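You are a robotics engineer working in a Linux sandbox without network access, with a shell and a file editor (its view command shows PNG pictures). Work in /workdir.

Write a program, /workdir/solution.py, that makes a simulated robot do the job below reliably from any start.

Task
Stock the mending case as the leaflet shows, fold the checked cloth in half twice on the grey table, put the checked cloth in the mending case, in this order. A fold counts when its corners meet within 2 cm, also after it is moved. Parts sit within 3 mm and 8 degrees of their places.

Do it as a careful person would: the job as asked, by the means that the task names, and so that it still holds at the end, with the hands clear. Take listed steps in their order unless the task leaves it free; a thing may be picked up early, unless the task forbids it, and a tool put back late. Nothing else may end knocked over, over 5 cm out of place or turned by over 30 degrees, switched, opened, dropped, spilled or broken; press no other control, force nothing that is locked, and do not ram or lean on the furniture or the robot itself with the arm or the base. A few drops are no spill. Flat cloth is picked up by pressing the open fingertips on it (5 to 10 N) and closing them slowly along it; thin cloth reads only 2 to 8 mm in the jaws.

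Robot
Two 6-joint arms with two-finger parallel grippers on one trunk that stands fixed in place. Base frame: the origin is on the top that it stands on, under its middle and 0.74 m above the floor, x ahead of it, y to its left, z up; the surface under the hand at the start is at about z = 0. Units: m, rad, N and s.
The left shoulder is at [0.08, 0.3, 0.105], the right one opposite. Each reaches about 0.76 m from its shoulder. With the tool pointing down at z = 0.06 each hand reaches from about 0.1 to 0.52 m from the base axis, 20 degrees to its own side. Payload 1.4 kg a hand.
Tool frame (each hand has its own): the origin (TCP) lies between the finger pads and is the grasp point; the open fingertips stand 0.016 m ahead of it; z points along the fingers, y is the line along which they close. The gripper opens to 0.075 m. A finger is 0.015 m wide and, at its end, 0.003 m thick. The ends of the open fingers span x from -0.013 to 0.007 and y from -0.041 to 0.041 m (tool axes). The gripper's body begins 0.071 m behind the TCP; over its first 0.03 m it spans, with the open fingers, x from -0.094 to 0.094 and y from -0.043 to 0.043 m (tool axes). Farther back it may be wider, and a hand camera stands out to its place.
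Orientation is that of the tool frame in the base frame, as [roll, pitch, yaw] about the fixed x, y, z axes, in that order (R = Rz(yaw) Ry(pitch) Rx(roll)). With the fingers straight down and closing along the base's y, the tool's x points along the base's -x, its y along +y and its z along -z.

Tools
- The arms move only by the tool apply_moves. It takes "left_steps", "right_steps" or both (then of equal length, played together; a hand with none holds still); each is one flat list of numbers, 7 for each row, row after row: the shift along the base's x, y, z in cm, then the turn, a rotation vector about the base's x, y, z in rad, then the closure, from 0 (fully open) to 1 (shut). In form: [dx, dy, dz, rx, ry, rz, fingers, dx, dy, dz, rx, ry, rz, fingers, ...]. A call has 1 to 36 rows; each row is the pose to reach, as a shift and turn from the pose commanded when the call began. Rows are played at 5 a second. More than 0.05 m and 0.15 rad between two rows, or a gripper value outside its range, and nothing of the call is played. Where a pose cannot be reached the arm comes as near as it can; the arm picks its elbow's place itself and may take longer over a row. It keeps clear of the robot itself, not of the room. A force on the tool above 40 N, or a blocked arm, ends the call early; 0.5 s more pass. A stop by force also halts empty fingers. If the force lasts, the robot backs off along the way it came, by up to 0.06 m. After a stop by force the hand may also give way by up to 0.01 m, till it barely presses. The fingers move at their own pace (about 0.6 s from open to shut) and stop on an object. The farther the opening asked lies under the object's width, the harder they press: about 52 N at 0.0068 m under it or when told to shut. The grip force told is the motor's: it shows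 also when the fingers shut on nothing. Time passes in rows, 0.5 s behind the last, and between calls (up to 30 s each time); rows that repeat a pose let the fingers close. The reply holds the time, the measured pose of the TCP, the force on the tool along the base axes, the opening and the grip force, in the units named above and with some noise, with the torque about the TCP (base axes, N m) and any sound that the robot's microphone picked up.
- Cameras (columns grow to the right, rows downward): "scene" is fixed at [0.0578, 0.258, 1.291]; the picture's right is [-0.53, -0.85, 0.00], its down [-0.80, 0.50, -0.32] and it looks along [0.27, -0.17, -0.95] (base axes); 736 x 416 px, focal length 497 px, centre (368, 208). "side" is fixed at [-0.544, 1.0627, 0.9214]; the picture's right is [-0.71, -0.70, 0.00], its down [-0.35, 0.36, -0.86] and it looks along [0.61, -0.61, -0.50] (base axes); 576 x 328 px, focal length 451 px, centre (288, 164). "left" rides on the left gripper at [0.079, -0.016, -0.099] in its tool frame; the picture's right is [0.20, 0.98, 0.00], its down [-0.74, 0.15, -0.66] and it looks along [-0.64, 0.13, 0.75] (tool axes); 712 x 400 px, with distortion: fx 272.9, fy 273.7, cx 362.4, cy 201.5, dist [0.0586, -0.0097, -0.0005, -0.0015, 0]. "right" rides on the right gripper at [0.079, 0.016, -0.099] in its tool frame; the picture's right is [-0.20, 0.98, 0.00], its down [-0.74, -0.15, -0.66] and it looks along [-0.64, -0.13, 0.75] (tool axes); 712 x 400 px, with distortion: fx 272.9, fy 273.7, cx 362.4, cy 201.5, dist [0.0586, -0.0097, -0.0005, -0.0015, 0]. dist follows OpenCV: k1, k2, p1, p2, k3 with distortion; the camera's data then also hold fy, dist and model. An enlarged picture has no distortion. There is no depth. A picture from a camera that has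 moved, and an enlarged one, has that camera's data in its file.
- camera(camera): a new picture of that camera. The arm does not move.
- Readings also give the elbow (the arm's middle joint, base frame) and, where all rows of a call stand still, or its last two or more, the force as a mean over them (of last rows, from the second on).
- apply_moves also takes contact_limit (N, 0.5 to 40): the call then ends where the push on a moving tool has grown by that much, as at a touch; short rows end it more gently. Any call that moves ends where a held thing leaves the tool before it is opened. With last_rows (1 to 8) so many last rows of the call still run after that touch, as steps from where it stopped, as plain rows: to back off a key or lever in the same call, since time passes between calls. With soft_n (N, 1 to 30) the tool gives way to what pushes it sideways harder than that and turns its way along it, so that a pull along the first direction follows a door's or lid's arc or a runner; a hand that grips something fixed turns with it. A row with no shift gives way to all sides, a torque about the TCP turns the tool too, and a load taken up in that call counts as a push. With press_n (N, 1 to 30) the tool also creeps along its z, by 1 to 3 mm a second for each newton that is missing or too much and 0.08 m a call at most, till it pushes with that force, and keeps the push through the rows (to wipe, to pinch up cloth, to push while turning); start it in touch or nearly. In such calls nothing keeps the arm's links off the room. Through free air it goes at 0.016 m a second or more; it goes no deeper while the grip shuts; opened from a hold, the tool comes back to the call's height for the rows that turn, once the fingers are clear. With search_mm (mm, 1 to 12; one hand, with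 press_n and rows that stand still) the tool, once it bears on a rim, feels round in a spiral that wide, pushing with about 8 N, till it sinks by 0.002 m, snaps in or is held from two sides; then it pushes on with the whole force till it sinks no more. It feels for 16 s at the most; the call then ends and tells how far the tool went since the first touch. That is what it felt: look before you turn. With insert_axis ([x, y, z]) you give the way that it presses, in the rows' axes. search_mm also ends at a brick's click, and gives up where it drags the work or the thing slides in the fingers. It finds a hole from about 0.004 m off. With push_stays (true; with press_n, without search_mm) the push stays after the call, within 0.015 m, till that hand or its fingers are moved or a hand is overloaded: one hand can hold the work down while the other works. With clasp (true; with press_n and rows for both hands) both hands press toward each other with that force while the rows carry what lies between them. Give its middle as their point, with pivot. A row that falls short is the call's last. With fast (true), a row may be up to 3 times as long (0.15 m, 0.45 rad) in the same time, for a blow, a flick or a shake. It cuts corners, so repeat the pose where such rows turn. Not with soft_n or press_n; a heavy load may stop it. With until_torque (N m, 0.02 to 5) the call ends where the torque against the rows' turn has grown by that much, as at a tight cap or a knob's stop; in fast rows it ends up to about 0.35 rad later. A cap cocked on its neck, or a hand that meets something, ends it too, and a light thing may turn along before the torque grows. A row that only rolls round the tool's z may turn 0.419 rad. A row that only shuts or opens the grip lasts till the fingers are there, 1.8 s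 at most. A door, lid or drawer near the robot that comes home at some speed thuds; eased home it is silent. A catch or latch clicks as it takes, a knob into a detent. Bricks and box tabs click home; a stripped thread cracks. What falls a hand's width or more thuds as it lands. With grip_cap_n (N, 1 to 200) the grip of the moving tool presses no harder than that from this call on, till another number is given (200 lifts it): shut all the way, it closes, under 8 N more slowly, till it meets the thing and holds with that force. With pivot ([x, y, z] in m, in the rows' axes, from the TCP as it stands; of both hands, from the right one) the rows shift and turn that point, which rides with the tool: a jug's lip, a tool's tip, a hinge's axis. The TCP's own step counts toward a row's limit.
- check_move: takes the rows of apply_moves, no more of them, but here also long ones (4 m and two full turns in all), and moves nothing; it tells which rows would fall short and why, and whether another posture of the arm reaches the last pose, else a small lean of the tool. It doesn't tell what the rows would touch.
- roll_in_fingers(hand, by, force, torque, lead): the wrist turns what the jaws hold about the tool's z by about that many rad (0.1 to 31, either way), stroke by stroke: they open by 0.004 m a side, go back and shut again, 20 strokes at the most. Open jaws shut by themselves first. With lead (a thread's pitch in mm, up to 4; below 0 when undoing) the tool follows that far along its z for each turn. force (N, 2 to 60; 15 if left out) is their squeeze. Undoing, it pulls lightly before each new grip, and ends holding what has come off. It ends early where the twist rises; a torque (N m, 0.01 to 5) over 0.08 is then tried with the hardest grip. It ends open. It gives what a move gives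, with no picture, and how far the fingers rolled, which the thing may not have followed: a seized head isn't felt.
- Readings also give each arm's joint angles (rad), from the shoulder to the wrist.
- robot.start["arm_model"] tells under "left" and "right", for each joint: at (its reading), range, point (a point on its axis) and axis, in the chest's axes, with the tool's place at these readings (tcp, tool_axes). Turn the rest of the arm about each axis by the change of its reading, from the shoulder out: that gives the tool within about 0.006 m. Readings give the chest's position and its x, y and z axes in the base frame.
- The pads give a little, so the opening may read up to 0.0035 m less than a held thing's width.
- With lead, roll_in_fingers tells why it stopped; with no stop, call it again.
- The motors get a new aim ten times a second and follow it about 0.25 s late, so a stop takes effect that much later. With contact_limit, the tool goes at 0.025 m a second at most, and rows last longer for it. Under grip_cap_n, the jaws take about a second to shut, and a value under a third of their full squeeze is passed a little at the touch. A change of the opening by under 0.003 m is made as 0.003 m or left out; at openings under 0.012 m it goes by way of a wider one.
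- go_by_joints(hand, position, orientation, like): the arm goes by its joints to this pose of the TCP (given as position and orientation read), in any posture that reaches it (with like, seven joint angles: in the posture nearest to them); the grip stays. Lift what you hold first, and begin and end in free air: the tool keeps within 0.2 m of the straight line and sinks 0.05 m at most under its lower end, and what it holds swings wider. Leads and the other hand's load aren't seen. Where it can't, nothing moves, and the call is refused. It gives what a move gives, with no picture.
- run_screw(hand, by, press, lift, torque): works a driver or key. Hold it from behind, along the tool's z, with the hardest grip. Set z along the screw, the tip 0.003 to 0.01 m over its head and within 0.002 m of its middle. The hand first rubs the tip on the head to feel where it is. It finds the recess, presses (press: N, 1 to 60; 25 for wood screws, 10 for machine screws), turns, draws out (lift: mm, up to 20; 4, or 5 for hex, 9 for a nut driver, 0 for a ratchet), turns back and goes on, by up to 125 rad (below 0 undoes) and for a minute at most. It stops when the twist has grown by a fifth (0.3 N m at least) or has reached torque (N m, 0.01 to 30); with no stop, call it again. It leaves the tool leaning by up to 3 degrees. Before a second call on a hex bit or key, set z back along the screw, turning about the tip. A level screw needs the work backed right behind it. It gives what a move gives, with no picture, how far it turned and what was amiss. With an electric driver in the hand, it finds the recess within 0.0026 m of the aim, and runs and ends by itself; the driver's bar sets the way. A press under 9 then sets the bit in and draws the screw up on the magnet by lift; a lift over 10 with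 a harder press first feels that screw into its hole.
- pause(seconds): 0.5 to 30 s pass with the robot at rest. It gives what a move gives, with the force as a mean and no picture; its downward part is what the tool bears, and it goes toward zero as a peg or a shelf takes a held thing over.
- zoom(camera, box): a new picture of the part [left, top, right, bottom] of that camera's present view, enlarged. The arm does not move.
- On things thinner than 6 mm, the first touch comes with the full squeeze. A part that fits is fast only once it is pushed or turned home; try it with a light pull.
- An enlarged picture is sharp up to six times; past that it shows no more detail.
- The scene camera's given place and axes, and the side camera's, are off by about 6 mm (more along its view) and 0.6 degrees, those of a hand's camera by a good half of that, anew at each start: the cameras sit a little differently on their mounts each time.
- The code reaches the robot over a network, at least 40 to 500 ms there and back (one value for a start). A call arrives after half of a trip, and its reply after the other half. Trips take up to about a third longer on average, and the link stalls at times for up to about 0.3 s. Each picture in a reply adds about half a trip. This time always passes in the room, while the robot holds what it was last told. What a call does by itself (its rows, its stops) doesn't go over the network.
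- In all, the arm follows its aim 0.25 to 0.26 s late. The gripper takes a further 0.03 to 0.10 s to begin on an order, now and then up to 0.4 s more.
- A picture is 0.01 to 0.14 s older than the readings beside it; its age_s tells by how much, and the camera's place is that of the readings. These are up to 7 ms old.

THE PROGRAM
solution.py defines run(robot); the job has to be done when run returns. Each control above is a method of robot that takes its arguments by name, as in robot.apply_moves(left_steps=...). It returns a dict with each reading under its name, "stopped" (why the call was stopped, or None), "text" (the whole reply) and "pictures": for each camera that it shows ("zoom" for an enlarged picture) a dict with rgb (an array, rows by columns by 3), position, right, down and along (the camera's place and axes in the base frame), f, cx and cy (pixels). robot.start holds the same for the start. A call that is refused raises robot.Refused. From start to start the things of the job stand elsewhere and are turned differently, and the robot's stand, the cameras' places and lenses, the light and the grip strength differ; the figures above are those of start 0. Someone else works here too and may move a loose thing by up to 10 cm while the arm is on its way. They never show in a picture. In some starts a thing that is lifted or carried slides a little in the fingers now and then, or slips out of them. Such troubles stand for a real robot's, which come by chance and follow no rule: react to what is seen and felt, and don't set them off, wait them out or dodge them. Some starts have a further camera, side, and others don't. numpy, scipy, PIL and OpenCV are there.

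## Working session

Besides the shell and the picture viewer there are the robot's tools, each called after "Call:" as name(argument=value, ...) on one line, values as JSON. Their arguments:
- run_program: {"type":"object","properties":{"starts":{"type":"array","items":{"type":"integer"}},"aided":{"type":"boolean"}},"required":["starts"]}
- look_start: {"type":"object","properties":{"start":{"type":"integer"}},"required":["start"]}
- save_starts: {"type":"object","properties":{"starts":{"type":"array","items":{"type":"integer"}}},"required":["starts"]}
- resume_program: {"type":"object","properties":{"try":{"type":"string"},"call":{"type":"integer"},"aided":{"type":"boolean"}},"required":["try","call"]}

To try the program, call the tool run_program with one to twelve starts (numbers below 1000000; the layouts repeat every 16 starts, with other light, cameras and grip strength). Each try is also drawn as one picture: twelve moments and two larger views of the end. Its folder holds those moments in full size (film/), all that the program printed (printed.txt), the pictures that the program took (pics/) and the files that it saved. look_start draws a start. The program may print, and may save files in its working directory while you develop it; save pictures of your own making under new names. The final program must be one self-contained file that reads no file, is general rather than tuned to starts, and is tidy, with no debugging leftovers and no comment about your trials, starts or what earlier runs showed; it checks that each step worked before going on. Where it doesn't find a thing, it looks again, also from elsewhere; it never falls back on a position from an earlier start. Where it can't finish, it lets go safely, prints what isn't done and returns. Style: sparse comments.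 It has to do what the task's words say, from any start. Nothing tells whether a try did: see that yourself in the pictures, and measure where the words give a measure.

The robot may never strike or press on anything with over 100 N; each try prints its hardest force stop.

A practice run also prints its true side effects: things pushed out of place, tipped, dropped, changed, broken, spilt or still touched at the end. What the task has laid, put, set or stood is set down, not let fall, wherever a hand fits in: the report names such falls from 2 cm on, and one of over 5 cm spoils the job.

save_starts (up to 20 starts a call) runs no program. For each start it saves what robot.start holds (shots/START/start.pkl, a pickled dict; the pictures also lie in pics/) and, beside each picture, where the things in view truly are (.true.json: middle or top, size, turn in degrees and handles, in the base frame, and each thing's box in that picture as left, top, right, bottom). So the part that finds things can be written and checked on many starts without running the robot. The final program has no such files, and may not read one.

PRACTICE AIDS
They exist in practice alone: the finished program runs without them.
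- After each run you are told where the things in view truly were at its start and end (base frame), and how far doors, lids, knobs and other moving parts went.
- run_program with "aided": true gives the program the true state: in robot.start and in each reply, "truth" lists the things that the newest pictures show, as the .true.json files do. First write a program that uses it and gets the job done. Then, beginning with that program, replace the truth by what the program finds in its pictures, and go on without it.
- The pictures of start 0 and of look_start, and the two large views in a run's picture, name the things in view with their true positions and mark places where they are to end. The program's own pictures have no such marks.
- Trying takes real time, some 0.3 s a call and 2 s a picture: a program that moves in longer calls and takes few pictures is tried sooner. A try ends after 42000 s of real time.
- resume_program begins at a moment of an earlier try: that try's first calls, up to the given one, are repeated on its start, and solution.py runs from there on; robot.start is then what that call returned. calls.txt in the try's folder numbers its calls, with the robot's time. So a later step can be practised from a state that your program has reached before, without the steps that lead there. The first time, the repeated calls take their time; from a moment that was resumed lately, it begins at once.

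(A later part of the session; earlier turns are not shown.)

```bash
cd /workdir && cat > t129.py <<'E'
from devlib import *
exec(open('src/dev_hooks.py').read().split('def load_state')[1].join(['def load_state','']).split('\ndef ')[0])
f=load_state(open('runs/184_start405/state_fold1.pkl','rb').read()); r=f.rig.right; l=f.rig.left
np.set_printoptions(precision=2)
print(LOWER,UPPER,r.offsets)
s=Sheet(planar(np.array([.25,.142,.21-PI/2])),[.168,.333]); F=SecondFold(f.rig,s)
start={a:F.tool(a,*F.LIFT) for a in F.arms}
held=np.mean([*F.corners.values()],0); F.square_up(held+(float(sys.argv[1])-held[0])/F.onward[0]*F.onward,F.onward); F.splays=dict(zip(F.arms,(.68,.44)))
for a in F.arms:
    print(a.side)
    for t in [start[a]]+[F.tool(a,*x) for x in (*F.HIGH,*F.DOWN,*F.NEAR,(-.02,.01,.35),(.015,.05,.2,-.02))]:
        u=a.leaning([t])[0]; print(tip(t),'lean %.2f'%norm(rotvec(u@inverse(t))),backward(a.root,u[None])[0]-a.offsets,a.reaches(u[None],.04))
E
python3 t129.py .28; grep -n "^ *191 " runs/184_start405/calls.txt | cut -c1-1500
```

```text
[-2.58 -1.54 -1.54 -3.11 -1.54 -2.06] [ 2.58  2.06  1.48 -0.04  1.54  2.06] [ 0.03  0.01 -0.    0.01  0.03  0.03]
left
[0.37 0.23 0.08] lean 0.00 [-0.05  0.11  0.29 -0.53  0.58  1.26] [ True]
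[0.43 0.24 0.12] lean 0.00 [ 0.02  0.24 -0.01 -0.44  0.65  1.35] [ True]
[0.43 0.24 0.17] lean 0.00 [ 0.01  0.17 -0.09 -0.37  0.63  1.34] [ True]
[0.45 0.24 0.12] lean 0.00 [ 0.01  0.12  0.2  -0.72  0.62  1.35] [ True]
[0.41 0.24 0.12] lean 0.00 [-0.01 -0.05  0.41 -0.82  0.6   1.33] [ True]
[0.38 0.23 0.1 ] lean 0.00 [-0.04 -0.19  0.61 -0.89  0.59  1.3 ] [ True]
[0.35 0.22 0.08] lean 0.00 [-0.07 -0.28  0.76 -0.96  0.57  1.27] [ True]
[0.35 0.22 0.05] lean 0.00 [-0.07 -0.25  0.84 -1.08  0.57  1.27] [ True]
[0.34 0.22 0.04] lean 0.00 [-0.09 -0.29  0.93 -1.14  0.56  1.25] [ True]
[0.29 0.21 0.01] lean 0.00 [-0.16 -0.48  1.16 -1.21  0.52  1.17] [ True]
[0.26 0.2  0.06] lean 0.00 [-0.17 -0.53  0.96 -0.84  0.57  1.14] [ True]
right
[0.39 0.12 0.08] lean 0.00 [ 0.79  0.89 -0.88 -0.35 -0.48 -0.91] [ True]
[0.46 0.13 0.12] lean 0.24 [ 0.77  0.85 -0.9  -0.53 -0.36 -0.98] [ True]
[0.46 0.13 0.17] lean 0.24 [ 0.79  0.82 -1.02 -0.47 -0.29 -0.98] [ True]
[0.47 0.13 0.12] lean 0.09 [ 0.79  0.93 -1.02 -0.5  -0.23 -1.01] [ True]
[0.44 0.13 0.11] lean 0.00 [ 0.84  0.79 -0.78 -0.56 -0.18 -0.98] [ True]
[0.4  0.12 0.1 ] lean 0.00 [ 0.9   0.6  -0.4  -0.76 -0.16 -0.93] [ True]
[0.37 0.11 0.08] lean 0.00 [ 0.93  0.52 -0.19 -0.88 -0.14 -0.9 ] [ True]
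[0.37 0.11 0.05] lean 0.00 [ 0.93  0.53 -0.11 -0.98 -0.14 -0.9 ] [ True]
[0.36 0.11 0.04] lean 0.00 [ 0.96  0.5  -0.   -1.06 -0.12 -0.87] [ True]
[0.31 0.1  0.01] lean 0.00 [ 1.05  0.41  0.24 -1.21 -0.08 -0.8 ] [ True]
[0.29 0.09 0.05] lean 0.00 [ 1.04  0.37  0.07 -0.91 -0.18 -0.75] [ True]
191:191 300.9 s apply_moves
```

```bash
cd /workdir && wc -l src/*.py && grep -n "class SecondFold" src/7_cloth.py && sed -n "$(grep -n 'class SecondFold' src/7_cloth.py | cut -d: -f1),+150p" src/7_cloth.py
```

```text
   203 src/1_geometry.py
   298 src/2_vision.py
   146 src/3_room.py
   294 src/4_parts.py
   520 src/5_robot.py
   408 src/6_stock.py
   677 src/7_cloth.py
    22 src/8_run.py
   108 src/dev_hooks.py
  2676 total
294:class SecondFold(Fold):
class SecondFold(Fold):
    """The far end is turned over onto the near one. The right hand has the corners, the left one the first fold."""
    LAYERS, INSETS, DEPTHS, SPLAYS, STRETCH = 2, (.028, .032), (.03, .0285), (.6, .55), .005
    FORCE, LEAD, PUSH, FARTHEST = 14, .005, 2, 0
    TILT, LANDING = .35, -.02
    CHECK, LIFT = (.03, .035), (.03, .08)
    HIGH = (-.17, .12, .1), (-.17, .17, .2)
    DOWN = (-.185, .115, .3), (-.15, .112, TILT), (-.11, .095, TILT), (-.085, .075, TILT)
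    NEAR = (-.085, .05, TILT), (-.069, .035, TILT)
    ASIDE = 0

    def see_corners(self, arms, toward, reach=.03):
        """The raised first fold looks nearer to the other corner than it is."""
        super().see_corners(arms, toward, reach)
        left, right = self.arms
        if left in arms:
            width = (self.corners[left] - self.corners[right]) @ self.inward(right)
            dev('NOTE width', width * 1000)  #D
            if abs(width - CLOTH / 2) > .04:
                raise Trouble('the folded cloth has not the width that it should have')
            self.corners[left] = self.corners[left] + (np.clip(width + .0165, .1645, .175) - width) * self.inward(right)

    def missed(self):
        """The right hand has also missed where the lower layer stays behind on the table."""
        right = self.rig.right
        self.go(*[self.CHECK] * 2)
        behind = tip(right.tool) + grid(span(.006, .002) - .026, span(.03, .002)) @ [self.onward, self.inward(right)]
        covered = (cloth_evidence([right.look()], self.rig.room.grounded(behind)) > 0).mean()
        dev('NOTE behind', covered); dev_now(self.rig, 'checked')  #D
        empty = super().missed()
        arms = [arm for arm in self.arms if arm in empty or arm is right and covered > .12]
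        if arms:
            self.go((.026, .014), (.026, .006))
            self.pin_and_open(.03, -1, .042, arms)
        return arms

    def track_lying_end(self, reach=.03):
        """Follow the lying end, which the pull drags along and turns a little."""
        (left, right), before = self.arms, dict(self.corners)
        self.see_corners([right], -1, reach)
        turn = rot((before[right] - self.corners[right]) @ self.inward(right) / CLOTH * Z)
        self.onward = turn @ self.onward
        self.corners[left] = self.corners[right] + turn @ (before[left] - before[right])

    def pull_to_end(self):
        """Pull level, so that the new fold rolls on. An upper half that tows the lower one is lifted off it."""
        right, onward = self.rig.right, -.055
        for _ in range(6):
            self.settle(onward, .021, self.TILT)
            before = self.corners[right]
            with suppress(Trouble):
                self.track_lying_end()
            towed = (self.corners[right] - before) @ self.onward
            onward -= towed
            dev('NOTE roll', onward * 1000, towed * 1000); dev_now(self.rig, 'pull')  #D
            if onward > self.LANDING - .004:
                break
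            onward = min(onward + .02, self.LANDING)
            if towed > .009:
                self.go((-.058, .075, self.TILT), (-.048, .055, self.TILT), (min(onward, -.036), .033, self.TILT))

    def make(self, beside):
        self.take_up()
        self.go(self.LIFT)
        held = np.mean([*self.corners.values()], 0)
        middle = held + (.28 - held[0]) / self.onward[0] * self.onward
        self.square_up(middle + max(beside[1] + .13 - middle[1], 0) * Y + self.ASIDE * Y, self.onward)
        dev('NOTE aside', (beside[1] + .13 - middle[1]) * 1000, heading(-self.onward))  #D
        self.splays = dict(zip(self.arms, (.68, .44)))
        dev_now(self.rig, 'lift'); dev_look(self.arms)  #D
        self.go(*self.HIGH)
        dev_now(self.rig, 'high'); dev_look(self.arms)  #D
        self.go(*self.DOWN)
        dev_now(self.rig, 'low'); dev_look(self.arms)  #D
        self.track_lying_end(.05)
        self.insets = dict(zip(self.arms, np.add(self.INSETS, [-.002, .002])))
        dev_held(self.arms)  #D
        self.go(*self.NEAR)
        self.pull_to_end()
        self.settle(self.LANDING, .01, self.TILT)
        dev_now(self.rig, 'down'); dev_step(self)  #D
        self.stroke_open(self.LANDING)
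        self.leave()
        return Sheet(pose(self.corners[self.rig.right] + CLOTH / 4 * (X + Y)), [CLOTH / 2, CLOTH / 2])

    def stroke_open(self, onward):
        """Let go of the pinched ridge, which now lies folded back, and stroke it flat."""
        gaps = np.array([.008, .014, .02, .02])
        self.rig.play({arm: ([self.tool(arm, onward + gap / 2, .01, self.TILT, -gap) for gap in gaps], gaps) for arm in self.arms})
        dev_now(self.rig, 'wide')  #D
        self.go((onward + .022, .02, self.TILT, -.02), (onward + .035, .05, .2, -.02), step=.006)
        dev_now(self.rig, 'open'); dev_step(self)  #D
        left, right = self.arms
        self.insets = {left: .022, right: .042}
        self.stroke(onward - .02, 1, .066)
        dev_step(self)  #D
        self.leave()
        self.see_corners([right], -1)
        right.stand_aside(self.corners[right] + grid(span(.12, .04), span(.12, .04), [0]))
        self.arms, self.corners[left], self.insets[left], self.splays[left] = [left], self.corners[right], 0, .1
        self.onward = rot(PI / 4 * Z) @ self.onward
        left.travel(self.tool(left, -.07, .05))
        self.stroke(-.058, 1, .072)


TOW_PATH = [(.11, -.015), (.07, -.01), (.035, -.005), (0, 0), (-.055, .018), (-.102, -.008), (-.106, -.055), (-.086, -.095)]


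def astride(corner, lean, inward, height, gap):
    """The pose over a corner with the inner fingertip at this place and the outer one a little lower."""
    turn = rot(-.003 / max(gap + .003, .024) * Y)
    return corner @ at_tip([inward, 0, height] - gap / 2 * turn @ X, turn @ hand_down(-PI / 2, lean))


class Folder:
    """Folds the cloth and lays it in the case."""

    def __init__(self, rig):
        self.rig, self.room, self.failures = rig, rig.room, 0
        self.sheet = self.peak = self.depth = None
        self.beside = max(self.tray[1, 3] + .15, .55 * self.tray[1, 3] + .08) * Y

    @property
    def tray(self):
        return self.room.case @ pose(TRAY_MIDDLE, rot(PI / 2 * Z))

    def survey(self):
        """See all of the cloth, with a hand camera too where the scene camera's sight is blocked or too slanting."""
        rig = self.rig
        unseen = area = self.sheet.points(.04) if self.sheet else self.room.free_spots(.05)
        direction, views = self.sheet.frame[:3, 0] if self.sheet else X, []
        for attempt in range(6):
            if attempt < 2:
                rig.stand_aside(area)
                views = [rig.look(area + .3 * (area - area.mean(0)))]
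            else:
                views += self.look_closer(unseen)
            self.sheet = find_sheet(views, self.room, direction)
            unseen = area = self.sheet.points(.015) if self.sheet else self.room.free_spots(.05)
            if self.sheet:
                steepness = unit(place(rig.scene.frame) - area.mean(0))[2]
                slanting = attempt < 3 and self.sheet.folds() != 0 and steepness < .85
                unseen = area[cloth_evidence(views[1:] if slanting else views, area) == 0]
                if len(unseen) <= .02 * attempt * len(area):
                    dev_cloth(self.sheet)  #D
                    return self.sheet
        raise Trouble('the cloth was not found')

    def look_closer(self, points):
        middle = points.mean(0)
        for arm in sorted(self.rig.arms, key=lambda arm: norm(middle - place(arm.root))):
```

```bash
cd /workdir && cat t129.py && python3 t129.py | head -60
```

```text
from devlib import *
exec(open('src/dev_hooks.py').read().split('def load_state')[1].join(['def load_state','']).split('\ndef ')[0])
f=load_state(open('runs/184_start405/state_fold1.pkl','rb').read()); r=f.rig.right; l=f.rig.left
np.set_printoptions(precision=2)
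print(LOWER,UPPER,r.offsets)
s=Sheet(planar(np.array([.25,.142,.21-PI/2])),[.168,.333]); F=SecondFold(f.rig,s)
start={a:F.tool(a,*F.LIFT) for a in F.arms}
held=np.mean([*F.corners.values()],0); F.square_up(held+(float(sys.argv[1])-held[0])/F.onward[0]*F.onward,F.onward); F.splays=dict(zip(F.arms,(.68,.44)))
for a in F.arms:
    print(a.side)
    for t in [start[a]]+[F.tool(a,*x) for x in (*F.HIGH,*F.DOWN,*F.NEAR,(-.02,.01,.35),(.015,.05,.2,-.02))]:
        u=a.leaning([t])[0]; print(tip(t),'lean %.2f'%norm(rotvec(u@inverse(t))),backward(a.root,u[None])[0]-a.offsets,a.reaches(u[None],.04))
[-2.58 -1.54 -1.54 -3.11 -1.54 -2.06] [ 2.58  2.06  1.48 -0.04  1.54  2.06] [ 0.03  0.01 -0.    0.01  0.03  0.03]Traceback (most recent call last):
  File "/workdir/t129.py", line 8, in <module>
    held=np.mean([*F.corners.values()],0); F.square_up(held+(float(sys.argv[1])-held[0])/F.onward[0]*F.onward,F.onward); F.splays=dict(zip(F.arms,(.68,.44)))
                                                                   ~~~~~~~~^^^
IndexError: list index out of range
```

```bash
cd /workdir && python3 t129.py .28; python3 t129.py .26 | tail -13; sed -n "$(grep -n '^class Fold' src/7_cloth.py | head -1 | cut -d: -f1),293p" src/7_cloth.py; grep -n "def leaning" -A22 src/5_robot.py
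```

```text
[-2.58 -1.54 -1.54 -3.11 -1.54 -2.06] [ 2.58  2.06  1.48 -0.04  1.54  2.06] [ 0.03  0.01 -0.    0.01  0.03  0.03]
left
[0.37 0.23 0.08] lean 0.00 [-0.05  0.11  0.29 -0.53  0.58  1.26] [ True]
[0.43 0.24 0.12] lean 0.00 [ 0.02  0.24 -0.01 -0.44  0.65  1.35] [ True]
[0.43 0.24 0.17] lean 0.00 [ 0.01  0.17 -0.09 -0.37  0.63  1.34] [ True]
[0.45 0.24 0.12] lean 0.00 [ 0.01  0.12  0.2  -0.72  0.62  1.35] [ True]
[0.41 0.24 0.12] lean 0.00 [-0.01 -0.05  0.41 -0.82  0.6   1.33] [ True]
[0.38 0.23 0.1 ] lean 0.00 [-0.04 -0.19  0.61 -0.89  0.59  1.3 ] [ True]
[0.35 0.22 0.08] lean 0.00 [-0.07 -0.28  0.76 -0.96  0.57  1.27] [ True]
[0.35 0.22 0.05] lean 0.00 [-0.07 -0.25  0.84 -1.08  0.57  1.27] [ True]
[0.34 0.22 0.04] lean 0.00 [-0.09 -0.29  0.93 -1.14  0.56  1.25] [ True]
[0.29 0.21 0.01] lean 0.00 [-0.16 -0.48  1.16 -1.21  0.52  1.17] [ True]
[0.26 0.2  0.06] lean 0.00 [-0.17 -0.53  0.96 -0.84  0.57  1.14] [ True]
right
[0.39 0.12 0.08] lean 0.00 [ 0.79  0.89 -0.88 -0.35 -0.48 -0.91] [ True]
[0.46 0.13 0.12] lean 0.24 [ 0.77  0.85 -0.9  -0.53 -0.36 -0.98] [ True]
[0.46 0.13 0.17] lean 0.24 [ 0.79  0.82 -1.02 -0.47 -0.29 -0.98] [ True]
[0.47 0.13 0.12] lean 0.09 [ 0.79  0.93 -1.02 -0.5  -0.23 -1.01] [ True]
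[0.44 0.13 0.11] lean 0.00 [ 0.84  0.79 -0.78 -0.56 -0.18 -0.98] [ True]
[0.4  0.12 0.1 ] lean 0.00 [ 0.9   0.6  -0.4  -0.76 -0.16 -0.93] [ True]
[0.37 0.11 0.08] lean 0.00 [ 0.93  0.52 -0.19 -0.88 -0.14 -0.9 ] [ True]
[0.37 0.11 0.05] lean 0.00 [ 0.93  0.53 -0.11 -0.98 -0.14 -0.9 ] [ True]
[0.36 0.11 0.04] lean 0.00 [ 0.96  0.5  -0.   -1.06 -0.12 -0.87] [ True]
[0.31 0.1  0.01] lean 0.00 [ 1.05  0.41  0.24 -1.21 -0.08 -0.8 ] [ True]
[0.29 0.09 0.05] lean 0.00 [ 1.04  0.37  0.07 -0.91 -0.18 -0.75] [ True]
[0.24 0.2  0.06] lean 0.00 [-0.22 -0.64  1.   -0.81  0.55  1.09] [ True]
right
[0.39 0.12 0.08] lean 0.00 [ 0.79  0.89 -0.88 -0.35 -0.48 -0.91] [ True]
[0.44 0.13 0.12] lean 0.18 [ 0.79  0.84 -0.91 -0.46 -0.35 -0.96] [ True]
[0.44 0.13 0.17] lean 0.18 [ 0.81  0.83 -1.06 -0.37 -0.28 -0.96] [ True]
[0.45 0.13 0.12] lean 0.03 [ 0.81  0.92 -1.04 -0.41 -0.22 -0.98] [ True]
[0.42 0.12 0.11] lean 0.00 [ 0.87  0.69 -0.6  -0.63 -0.17 -0.95] [ True]
[0.38 0.11 0.1 ] lean 0.00 [ 0.93  0.53 -0.29 -0.8  -0.14 -0.9 ] [ True]
[0.35 0.11 0.08] lean 0.00 [ 0.97  0.46 -0.1  -0.92 -0.12 -0.87] [ True]
[0.35 0.11 0.05] lean 0.00 [ 0.97  0.47 -0.02 -1.01 -0.12 -0.87] [ True]
[0.34 0.11 0.04] lean 0.00 [ 1.    0.45  0.08 -1.09 -0.11 -0.84] [ True]
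[0.29 0.09 0.01] lean 0.00 [ 1.09  0.36  0.3  -1.23 -0.06 -0.76] [ True]
[0.27 0.09 0.05] lean 0.00 [ 1.09  0.32  0.14 -0.94 -0.16 -0.71] [ True]
class Fold:
    """Both hands pinch up the far end of the cloth and bring it onto the other end."""

    def __init__(self, rig, sheet):
        self.rig, self.arms = rig, rig.arms
        edge, _, width = min(sheet.edges(), key=lambda each: each[0][0, 0])
        self.onward = edge[:3, 0]
        self.corners = {arm: place(edge) - width / 2 * self.inward(arm) for arm in self.arms}
        self.insets, self.splays = dict(zip(self.arms, self.INSETS)), dict(zip(self.arms, self.SPLAYS))

    def inward(self, arm):
        return np.cross(Z, self.onward) * (1 if arm is self.rig.left else -1)

    def tool(self, arm, onward, height, tilt=0., opening=0.):
        """The pose with the rear fingertip at this place from the hand's corner; a tilt points the fingers back."""
        turn = rot(tilt * np.cross(Z, self.onward))
        matrix = turn @ hand_down(heading(self.inward(arm)), self.splays[arm])
        point = self.corners[arm] + self.insets[arm] * self.inward(arm) + onward * self.onward
        return at_tip(point + (height + .006 * abs(matrix[2, 0])) * Z + opening / 2 * turn @ self.onward, matrix)

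    def go(self, *stops, arms=None, step=.012, opening=None):
        self.rig.carry({arm: [self.tool(arm, *stop) for stop in stops] for arm in arms or self.arms}, step, opening)

    def see_corners(self, arms, toward, reach=.03):
        overview = self.rig.look(np.vstack([corner + grid([-.1, .1], [-.1, .1], [0]) for corner in self.corners.values()]))
        for arm in arms:
            corner = find_corner([arm.look(), overview], self.corners[arm], toward * self.onward, self.inward(arm), reach)
            dev_corner(arm, corner)  #D
            if corner is None:
                raise Trouble('a corner of the cloth is not where it should be')
            self.corners[arm] = corner

    def spacing(self):
        return norm(self.corners[self.rig.left] - self.corners[self.rig.right])

    def square_up(self, middle, onward):
        spacing, self.onward = self.spacing() + self.STRETCH, onward
        self.corners = {arm: middle - spacing / 2 * self.inward(arm) for arm in self.arms}

    def within_reach(self):
        """Splay the hands as far as they need to reach their corners; returns whether that is enough."""
        for arm in self.arms:
            while not arm.reaches(np.array([self.tool(arm, self.FARTHEST, height) for height in (-.01, .02)]), .08).all():
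                self.splays[arm] += .04
                if self.splays[arm] > .82:
                    return False
        return True

    def take_up(self):
        arms = self.arms
        for arm in arms:
            arm.set_opening(.04)
            arm.travel(*arm.leaning([shifted(self.tool(arm, .05, .05), -.07 * (self.LAYERS - 1) * self.inward(arm))]))
        for attempt in range(4):
            self.pinch(arms, attempt)
            dev('GAP', *[arm.gap * 1000 for arm in self.arms])  #D
            arms = self.missed()
            if not arms:
                return
        raise Trouble('the fingers did not catch the cloth')

    def missed(self):
        return [arm for arm in self.arms if arm.gap < 1.2 * LAYER]

    def pinch(self, arms, attempt):
        """Gather the edge between one fingertip on the cloth and one that sweeps in from beside it."""
        depths = dict(zip(self.arms, np.add(self.DEPTHS, .002 * attempt)))
        opening = max(depths.values()) + .008

        def tool(arm, height, gap):
            if self.LAYERS == 1:
                return self.tool(arm, depths[arm] - opening, height, -.03, gap)
            return self.tool(arm, depths[arm], height, -.0022 / max(gap, .025), -gap)

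        def pressed(arm, gap):
            return arm.pressing(shifted(tool(arm, 0, gap), self.LEAD * self.onward), self.FORCE, self.PUSH * self.onward)

        for arm in arms:
            arm.set_opening(opening)
        self.rig.carry({arm: [tool(arm, .04, opening)] for arm in arms})
        self.see_corners(arms, 1)
        self.within_reach()
        for arm in arms:
            arm.settle(tool(arm, .002 + .005 * self.LAYERS, opening))
        self.rig.play({arm: ([arm.pressing(tool(arm, 0, opening), self.FORCE * share) for share in (0, .3, .6, 1, 1)], None)
                       for arm in arms})
        dev_now(self.rig, 'pressed'); dev_look(arms)  #D
        self.rig.play({arm: ([pressed(arm, opening)], None) for arm in arms})
        dev_now(self.rig, 'loaded')  #D
        squeeze(self.rig, {arm: partial(pressed, arm) for arm in arms}, opening)
        dev_now(self.rig, 'shut'); dev_look(arms)  #D
        self.rig.carry({arm: [shifted(arm.tool, height * Z) for height in (0, .012)] for arm in arms}, .006)

    def settle(self, *stop):
        for arm in self.arms:
            arm.settle(self.tool(arm, *stop), .008)

    def pin_and_open(self, onward, toward, opening, arms):
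        """Hold the cloth down with one finger while the other one opens, a little higher, onward or back."""
        openings = np.r_[0, 0, np.linspace(0, opening, 7)]
        forces = np.minimum(2 * np.arange(9), PIN_FORCE)
        self.rig.play({arm: ([arm.pressing(self.tool(arm, onward + min(toward, 0) * gap, 0, -.07 * toward, gap), force)
                              for gap, force in zip(openings, forces)], openings) for arm in arms})
        self.rig.carry({arm: [shifted(arm.tool, height * Z) for height in (.006, .05)] for arm in arms}, .008)
        dev_now(self.rig, 'open')  #D

    def stroke(self, onward, toward, length):
        self.go(*[(onward - .012, .05, -.08 * toward)] * 3, opening=0)
        self.go((onward - .012, .014, -.08 * toward), (onward, .008, -.08 * toward), step=.008)
        self.pin_and_open(onward, toward, length, self.arms)

    def leave(self):
        self.rig.carry({arm: [shifted(arm.goal, .02 * Z), shifted(arm.goal, .05 * Z - .06 * self.inward(arm))] for arm in self.arms})
        [arm.look() for arm in self.arms]  #D


class FirstFold(Fold):
    """The cloth is lifted and laid down turned over, so that the crease left by the pinch ends up lying flat."""
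    LAYERS, INSETS, DEPTHS, SPLAYS, STRETCH = 1, (.021, .021), (.032, .032), (.15, .15), .011
    FORCE, LEAD, PUSH, FARTHEST = 9, 0, 0, -.016
    SHORT, SKEW, ALONG = .016, .019, .009

    def aim_at_other_end(self):
        """Take the corners of the lying end as the goal, as far as the spacing of the held ones allows."""
        (left, right), spacing = self.arms, self.spacing()
        self.see_corners(self.arms, 1, .05)
        dev_held(self.arms); dev_now(self.rig, 'aimed')  #D
        self.corners[right] = self.corners[right] + self.SKEW * self.onward
        across = unit(self.corners[right] - self.corners[left])
        middle = (self.corners[left] + self.corners[right]) / 2 + self.ALONG * across
        self.onward = np.cross(across, Z)
        self.corners = {left: middle - spacing / 2 * across, right: middle + spacing / 2 * across}
        self.within_reach()

    def make(self, beside):
        self.take_up()
        self.go((.02, .08, .1), (.02, .16, .4))
        self.square_up(beside + [.47, .19, 0], -X)
        self.go((.01, .27, .8), (.01, .34, 1.1), (.01, .34, 1.1))
        self.rig.call('pause', seconds=4)
        dev_now(self.rig, 'hanging')  #D
        self.splays = dict(zip(self.arms, self.SPLAYS))
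        self.go((.02, .322, 1.05), (.075, .29, .8), (.2, .16, .3))
        dev_now(self.rig, 'trailing'); dev_look(self.arms)  #D
        self.corners = {arm: corner + .045 * self.onward for arm, corner in self.corners.items()}
        self.go((.115, .12, .1), (.06, .06))
        short = self.SHORT
        self.aim_at_other_end()
        arc = [(short + back, height) for back, height in ((.028, .06), (.011, .032), (.009, .03))]
        self.go(arc[0], arc[1], arc[1])
        self.aim_at_other_end()
        self.go(arc[2], (short + .002, .012))
        self.settle(short, .007)
        dev_now(self.rig, 'down'); dev_look(self.arms)  #D
        gaps = np.array([.008, .02, .035, .05, .05])
        self.rig.play({arm: ([self.tool(arm, short - .85 * gap, .008, 0, gap) for gap in gaps], gaps) for arm in self.arms})
        dev_now(self.rig, 'wide'); dev_look(self.arms)  #D
        self.go((short - .044, .04, 0, .05), step=.008)
        dev_now(self.rig, 'open'); dev_look(self.arms)  #D
        self.go(*[(short - .007, .04)] * 2, opening=0)
        self.settle(short - .007, .022)
        self.rig.play({arm: ([arm.pressing(self.tool(arm, short - .014 + height / 3, height), force) for height, force in
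                              ((.016, 0), (.012, 1), (.008, 2), (.004, 3), (.002, 4), (.002, 4), (.002, 0), (.01, 0))], None) for arm in self.arms})
        dev_now(self.rig, 'flat')  #D
        self.leave()
        return Sheet(pose(np.mean([*self.corners.values()], 0) - CLOTH / 4 * X), [CLOTH / 2, CLOTH])


239:    def leaning(self, tools):
240-        """The poses, smoothly leant outward about the fingertips where they are out of reach."""
241-        leans, rows = np.arange(0, 1.2, .03), np.arange(len(tools))
242-        axes = np.cross(self.outward(tip(np.array(tools))), Z)
243-        needed = np.array([leans[self.reaches(swung(tool, np.outer(leans, axis)), .04).argmax()]
244-                           for tool, axis in zip(tools, axes)])
245-        needed = (needed - .05 * abs(rows[:, None] - rows)).max(1)
246-        return [swung(tool, lean * axis) for tool, lean, axis in zip(tools, needed, axes)]
247-
248-    def set_opening(self, opening, rows=2, **options):
249-        start = min(self.gap, OPEN) if self.opening < self.gap - .002 else self.opening
250-        openings = np.r_[np.linspace(start, opening, rows + 1)[1:], opening, opening]
251-        return self.follow([self.goal] * len(openings), openings, **options)
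252-
253-    def retake_aim(self):
254-        """Command the present pose anew: pressing and stops leave the commanded one uncertain."""
255-        self.aim, self.halted = self.read_pose, False
256-        with suppress(Trouble):
257-            self.rig.call('go_by_joints', hand=self.side, position=self.read('position').tolist(),
258-                          orientation=self.read('orientation').tolist(), like=self.read('joint angles').tolist())
259-
260-    def viewpoints(self, target, distances, count=400, margin=.02):
261-        """Free tool poses from which the camera has the target in front of the fingers."""
```

```bash
cd /workdir && grep -n "short" runs/184_start405/printed.txt | cut -c1-700 | head -5; grep -n "def reaches" -A12 src/5_robot.py; grep -n "def backward" -A32 src/1_geometry.py src/5_robot.py | cut -d- -f3- | head -50
```

```text
110:    def reaches(self, tools, margin=.015):
111-        return in_range(backward(self.root, tools) - self.offsets, margin)
112-
113-    def aim_for(self, tools):
114-        joints = backward(self.root, np.array(tools))
115-        return forward(ROOTS[self.side], joints - sag(joints - sag(joints)) - self.offsets)
116-
117-    def look(self, points=None, arms=()):
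118-        """A view from the hand camera with the hand, the mast and the given arms masked out."""
119-        fingers = [[[x, side * (self.gap / 2 + y), z] for x, z in FINGER for y in (0, finger_thickness(z))]
120-                   for side in (1, -1)]
121-        body = grid([-.098, 0], [-.06, .06], [-.064, -.09])
122-        screens = [apply(inverse(self.mount), corners) for corners in (*fingers, body)]
src/1_geometry.py:147:def backward(root, tool):
    """Joint angles for tool poses; NaN where the arm is too short."""
    tool = inverse(root) @ tool
    wrist = place(tool) + tool[..., :3, :3] @ WRIST
    swing = heading(wrist)
    rest = rot(-np.multiply.outer(swing, Z)) @ tool[..., :3, :3] @ DOWN
    pitch = np.arctan2(rest[..., 0, 2], rest[..., 2, 2])
    bend = np.arcsin(np.clip(rest[..., 1, 2], -1, 1))
    roll = -np.arctan2(rest[..., 1, 0], rest[..., 1, 1])
    out = norm(flat(wrist)) - .02 + .074 * np.sin(pitch)
    up = wrist[..., 2] + .074 * np.cos(pitch)
    fore = np.hypot(.245, .06)
    cosine = (out ** 2 + up ** 2 - .264 ** 2 - fore ** 2) / (2 * .264 * fore)
    fold = np.where(abs(cosine) < 1, np.arccos(np.clip(cosine, -1, 1)), np.nan)
    shoulder = np.arctan2(out, up) - np.arctan2(fore * np.sin(fold), .264 + fore * np.cos(fold))
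    elbow = fold - np.arctan2(.245, .06)
    return np.stack([swing, shoulder, elbow, pitch - shoulder - elbow, bend, roll], -1)


def sag(joints):
    """How far the joints give under the arm's weight, unseen by the motors."""
    upper, fore, hand = np.cumsum(joints[..., 1:4], -1).T
    wrist = -1.42 * np.sin(hand)
    elbow = wrist + 1.28 * np.sin(fore) + 4.38 * np.cos(fore)
    return np.array([elbow + 7.44 * np.sin(upper), elbow, wrist]).T * [.0008, .0008, .009] @ np.eye(6)[1:4]


def in_range(joints, margin=.015):
    bent = joints[..., 2] > -1.15 + 2 * margin
    return ((joints > LOWER + margin) & (joints < UPPER - margin)).all(-1) & bent


def finger_thickness(z):
```

```bash
cd /workdir && grep -n "def play" -A52 src/5_robot.py | cut -d- -f2- ; grep -n "def carry" -A16 src/5_robot.py | cut -d- -f2-
```

```text
372:    def play(self, plans, **options):
        """Play poses and openings, given for each arm that moves."""
        ways = {arm: np.array([arm.goal, *tools]) for arm, (tools, _) in plans.items()}
        splits = 1 + np.max([strides(way, .045, .14) for way in ways.values()], 0).astype(int)
        rows, count = {}, splits.sum()
        for arm, (_, openings) in plans.items():
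            tools = [tool for ends in zip(ways[arm], ways[arm][1:], splits) for tool in line(*ends[:2], 1, PI, ends[2])]
            if np.isnan(backward(arm.root, np.array(tools))).any():
                raise Trouble(f'the {arm.side} arm is too short')
            dev_room(arm, tools)  #D
            rows[arm] = arm.aim_for(tools), np.repeat(np.broadcast_to(arm.opening if openings is None else openings, len(splits)), splits)
        for some in np.array_split(np.arange(count), -(-count // 24)):
            steps = {}
            for arm, (aims, openings) in rows.items():
                steps.update(arm.steps(aims[some], openings[some]))
            reply = self.call('apply_moves', **steps, **options)
            short, fault = 'out of reach' in reply['text'], None
            for arm, (aims, openings) in rows.items():
                arm.aim, arm.opening = aims[some[-1]], openings[some[-1]]
                if reply['stopped'] or short and norm(place(arm.aim) - place(arm.read_pose)) > .015:
                    arm.aim, arm.halted = arm.read_pose, True
                    fault = reply['stopped'] or f'the {arm.side} arm fell short'
            if fault:
                raise Stopped(fault)

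    def carry(self, ways, step=.012, opening=None):
        """Move the hands in step through their lists of poses."""
        rows = {arm: [arm.goal] for arm in ways}
        for stops in zip(*ways.values()):
            count = max(len(line(rows[arm][-1], stop, step, .07)) for arm, stop in zip(ways, stops))
            for arm, stop in zip(ways, stops):
                rows[arm] += line(rows[arm][-1], stop, 1, PI, count)
        self.play({arm: (arm.leaning(tools[1:] + tools[-1:]), opening) for arm, tools in rows.items()})

    def stand_aside(self, points, postures=RESTS):
        for arm in self.arms:
            with suppress(Trouble):
                arm.stand_aside(points, postures)

    def look(self, points=None, covers=()):
        """A view from the scene camera with the robot and the covers masked out."""
        frame = self.scene.frame
        screens = outlines(frame, self.arms) + [apply(inverse(frame), cover) for cover in covers]
        view, _ = self.scene.take(frame, screens, points)
        keep(view, self.scene)  #D
        return view


def varied(arm, tools, seen):
    """The tool poses, first those whose posture differs most from the postures seen."""
    joints = backward(arm.root, tools)
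    novelty = np.min([norm((joints - old) * [1.5, 1.5, 1, 1, 1.5, .45]) for old in seen], 0)
    return tools[np.argsort(.12 * arm.effort(tools) - novelty)]
397:    def carry(self, ways, step=.012, opening=None):
        """Move the hands in step through their lists of poses."""
        rows = {arm: [arm.goal] for arm in ways}
        for stops in zip(*ways.values()):
            count = max(len(line(rows[arm][-1], stop, step, .07)) for arm, stop in zip(ways, stops))
            for arm, stop in zip(ways, stops):
                rows[arm] += line(rows[arm][-1], stop, 1, PI, count)
        self.play({arm: (arm.leaning(tools[1:] + tools[-1:]), opening) for arm, tools in rows.items()})

    def stand_aside(self, points, postures=RESTS):
        for arm in self.arms:
            with suppress(Trouble):
                arm.stand_aside(points, postures)

    def look(self, points=None, covers=()):
        """A view from the scene camera with the robot and the covers masked out."""
        frame = self.scene.frame
```

```bash
cd /workdir && ls runs/184_start405 | head -20; ./lg 184_start405 "short|reach" | cut -c1-900 | head -8
```

```text
calls.txt
film
film.png
log.txt
pics
printed.txt
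solution.py
state_fold1.pkl
state_ready1.pkl
state_ready2.pkl
views.pkl
115 180s move l 7 [401.4 224.8 39.3] F [-0.1, 0.8, -1.5] gap 0.0 42.7 right hand out of reach, approached as far as the arm can: row 4 (row 4: the arm would meet the other arm; short by 0.003 m and 0.
115 180s move r 7 [172.4 169.7 44.4] F [0.9, 2.2, 0.4] gap 0.0 42.8 right hand out of reach, approached as far as the arm can: row 4 (row 4: the arm would meet the other arm; short by 0.003 m and 0.0 
115 180s TROUBLE the right arm fell short [('persist', 2541), ('fold_twice', 2428), ('fold', 2415), ('arrange', 2405), ('slide', 2396), ('carry', 1345), ('play', 1336)]
120 187s move r 7 [170.4 165.4 52.7] F [2.2, 4.9, 1.1] gap 0.03 0.0 right hand out of reach, approached as far as the arm can: row 3 (row 3: the arm would meet the other arm; short by 0.009 m and 0.01
191 301s move l 14 [381.6 249.3 119.5] F [-4.2, -1.8, -1.5] gap 0.0028 6.3 right hand out of reach, approached as far as the arm can: row 3 (row 3: the arm can't take that pose from this posture; shor
191 301s move r 14 [404. 123.8 107.8] F [2.9, 3.8, 0.4] gap 0.0032 14.2 right hand out of reach, approached as far as the arm can: row 3 (row 3: the arm can't take that pose from this posture; short b
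191 301s TROUBLE the right arm fell short [('persist', 2541), ('fold_twice', 2428), ('fold', 2420), ('make', 2233), ('go', 2016), ('carry', 1345), ('play', 1336)]
```

```bash
cd /workdir && grep -n "^191 " runs/184_start405/log.txt | cut -c1-1200; grep -n "^1[89][09] " runs/184_start405/log.txt | cut -c1-400; grep -n "^191" runs/184_start405/calls.txt | cut -c1-2500; grep -h "^115 " runs/184_start405/log.txt | cut -c1-600
```

```text
230:191 301s  move l 14  [381.6 249.3 119.5] F [-4.2, -1.8, -1.5] gap 0.0028 6.3 right hand out of reach, approached as far as the arm can: row 3 (row 3: the arm can't take that pose from this posture; short by 0.012 m and 0.035 rad)
231:191 301s  move r 14  [404.  123.8 107.8] F [2.9, 3.8, 0.4] gap 0.0032 14.2 right hand out of reach, approached as far as the arm can: row 3 (row 3: the arm can't take that pose from this posture; short by 0.012 m and 0.035 rad)
232:191 301s  TROUBLE the right arm fell short [('persist', 2541), ('fold_twice', 2428), ('fold', 2420), ('make', 2233), ('go', 2016), ('carry', 1345), ('play', 1336)]
212:180 291s  now shut 403,100,1 116,27,1 110,32,4 406,106,23 | 353,238,3 393,126,2
228:189 299s     view 44 left dev_look
229:190 299s     view 45 right dev_look
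191:191 300.9 s apply_moves
115 180s  move l 7  [401.4 224.8  39.3] F [-0.1, 0.8, -1.5] gap 0.0 42.7 right hand out of reach, approached as far as the arm can: row 4 (row 4: the arm would meet the other arm; short by 0.003 m and 0.0 rad)
115 180s  move r 7  [172.4 169.7  44.4] F [0.9, 2.2, 0.4] gap 0.0 42.8 right hand out of reach, approached as far as the arm can: row 4 (row 4: the arm would meet the other arm; short by 0.003 m and 0.0 rad)
115 180s  TROUBLE the right arm fell short [('persist', 2541), ('fold_twice', 2428), ('fold', 2415), ('arrange', 2405), ('slide', 2396), ('carry', 1345), ('play', 1336)]
115 180s  REFUSED go_by_joints it found no way there; nothing moved
115 180s  REFUSED go_by_joints it found no way there; nothing moved
```

```bash
cd /workdir && sed -n 205,232p runs/184_start405/log.txt | cut -c1-220
```

```text
176 286s  TIGHT r ['fold', 'make', 'take_up', 'pinch'] -5 [ 0.4  -0.04  0.03] own 189 range 0.35
177 287s     move l 1  [365.  250.2  15.8] F [2.1, -0.1, 9.8] gap 0.0372 1.0
177 287s     move r 1  [404.8 118.8  15.2] F [-0.5, -2.3, 13.8] gap 0.037 0.0
178 287s  now loaded 430,104,1 107,24,1 102,29,4 420,101,3 | 366,241,2 402,126,1
178 287s  TIGHT r ['make', 'take_up', 'pinch', 'squeeze'] -5 [ 0.39 -0.04  0.03] own 186 range 0.34
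179 291s     move l 17 {'grip_cap_n': 200} [352.8 247.1  16.3] F [3.8, 0.8, 10.2] gap 0.0044 15.7
179 291s     move r 17 {'grip_cap_n': 200} [396.4 118.6  15.3] F [5.4, 2.1, 12.9] gap 0.0036 16.5
180 291s  now shut 403,100,1 116,27,1 110,32,4 406,106,23 | 353,238,3 393,126,2
181 291s     view 41 left dev_look
182 291s     view 42 right dev_look
182 291s  TIGHT r ['make', 'take_up', 'pinch', 'carry'] -4 [ 0.39 -0.04  0.03] own 189 range 0.32
183 296s     move l 16  [352.2 244.9  29.4] F [0.2, 0.6, -3.0] gap 0.0028 6.3
183 296s     move r 16  [397.9 122.9  40.4] F [-3.4, -3.7, 0.1] gap 0.0032 14.5
183 296s  GAP 2.8 3.2
184 297s     move l 5  [355.3 241.5  58.2] F [2.1, 1.4, 0.0] gap 0.0028 6.2
184 297s     move r 5  [391.5 120.6  48.9] F [3.7, 3.4, 0.3] gap 0.0032 13.5
185 297s     view 43 right missed
185 297s  NOTE behind 0.0
186 297s  now checked 398,101,29 116,27,1 111,32,4 398,105,53 | 357,232,45 389,128,35
187 299s     move l 5  [353.7 242.2  99.2] F [-1.0, 0.5, -2.2] gap 0.0028 6.8
187 299s     move r 5  [393.2 122.4 110.9] F [-2.1, -1.6, -0.3] gap 0.0032 13.6
187 299s  NOTE aside -14.0 0.2069
188 299s  now lift 399,104,90 140,26,1 135,31,4 398,107,115 | 356,233,86 391,131,97
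189 299s     view 44 left dev_look
190 299s     view 45 right dev_look
191 301s  move l 14  [381.6 249.3 119.5] F [-4.2, -1.8, -1.5] gap 0.0028 6.3 right hand out of reach, approached as far as the arm can: row 3 (row 3: the arm can't take that pose from this posture; short by 0.012 m and 0
191 301s  move r 14  [404.  123.8 107.8] F [2.9, 3.8, 0.4] gap 0.0032 14.2 right hand out of reach, approached as far as the arm can: row 3 (row 3: the arm can't take that pose from this posture; short by 0.012 m and 0.0
191 301s  TROUBLE the right arm fell short [('persist', 2541), ('fold_twice', 2428), ('fold', 2420), ('make', 2233), ('go', 2016), ('carry', 1345), ('play', 1336)]
```

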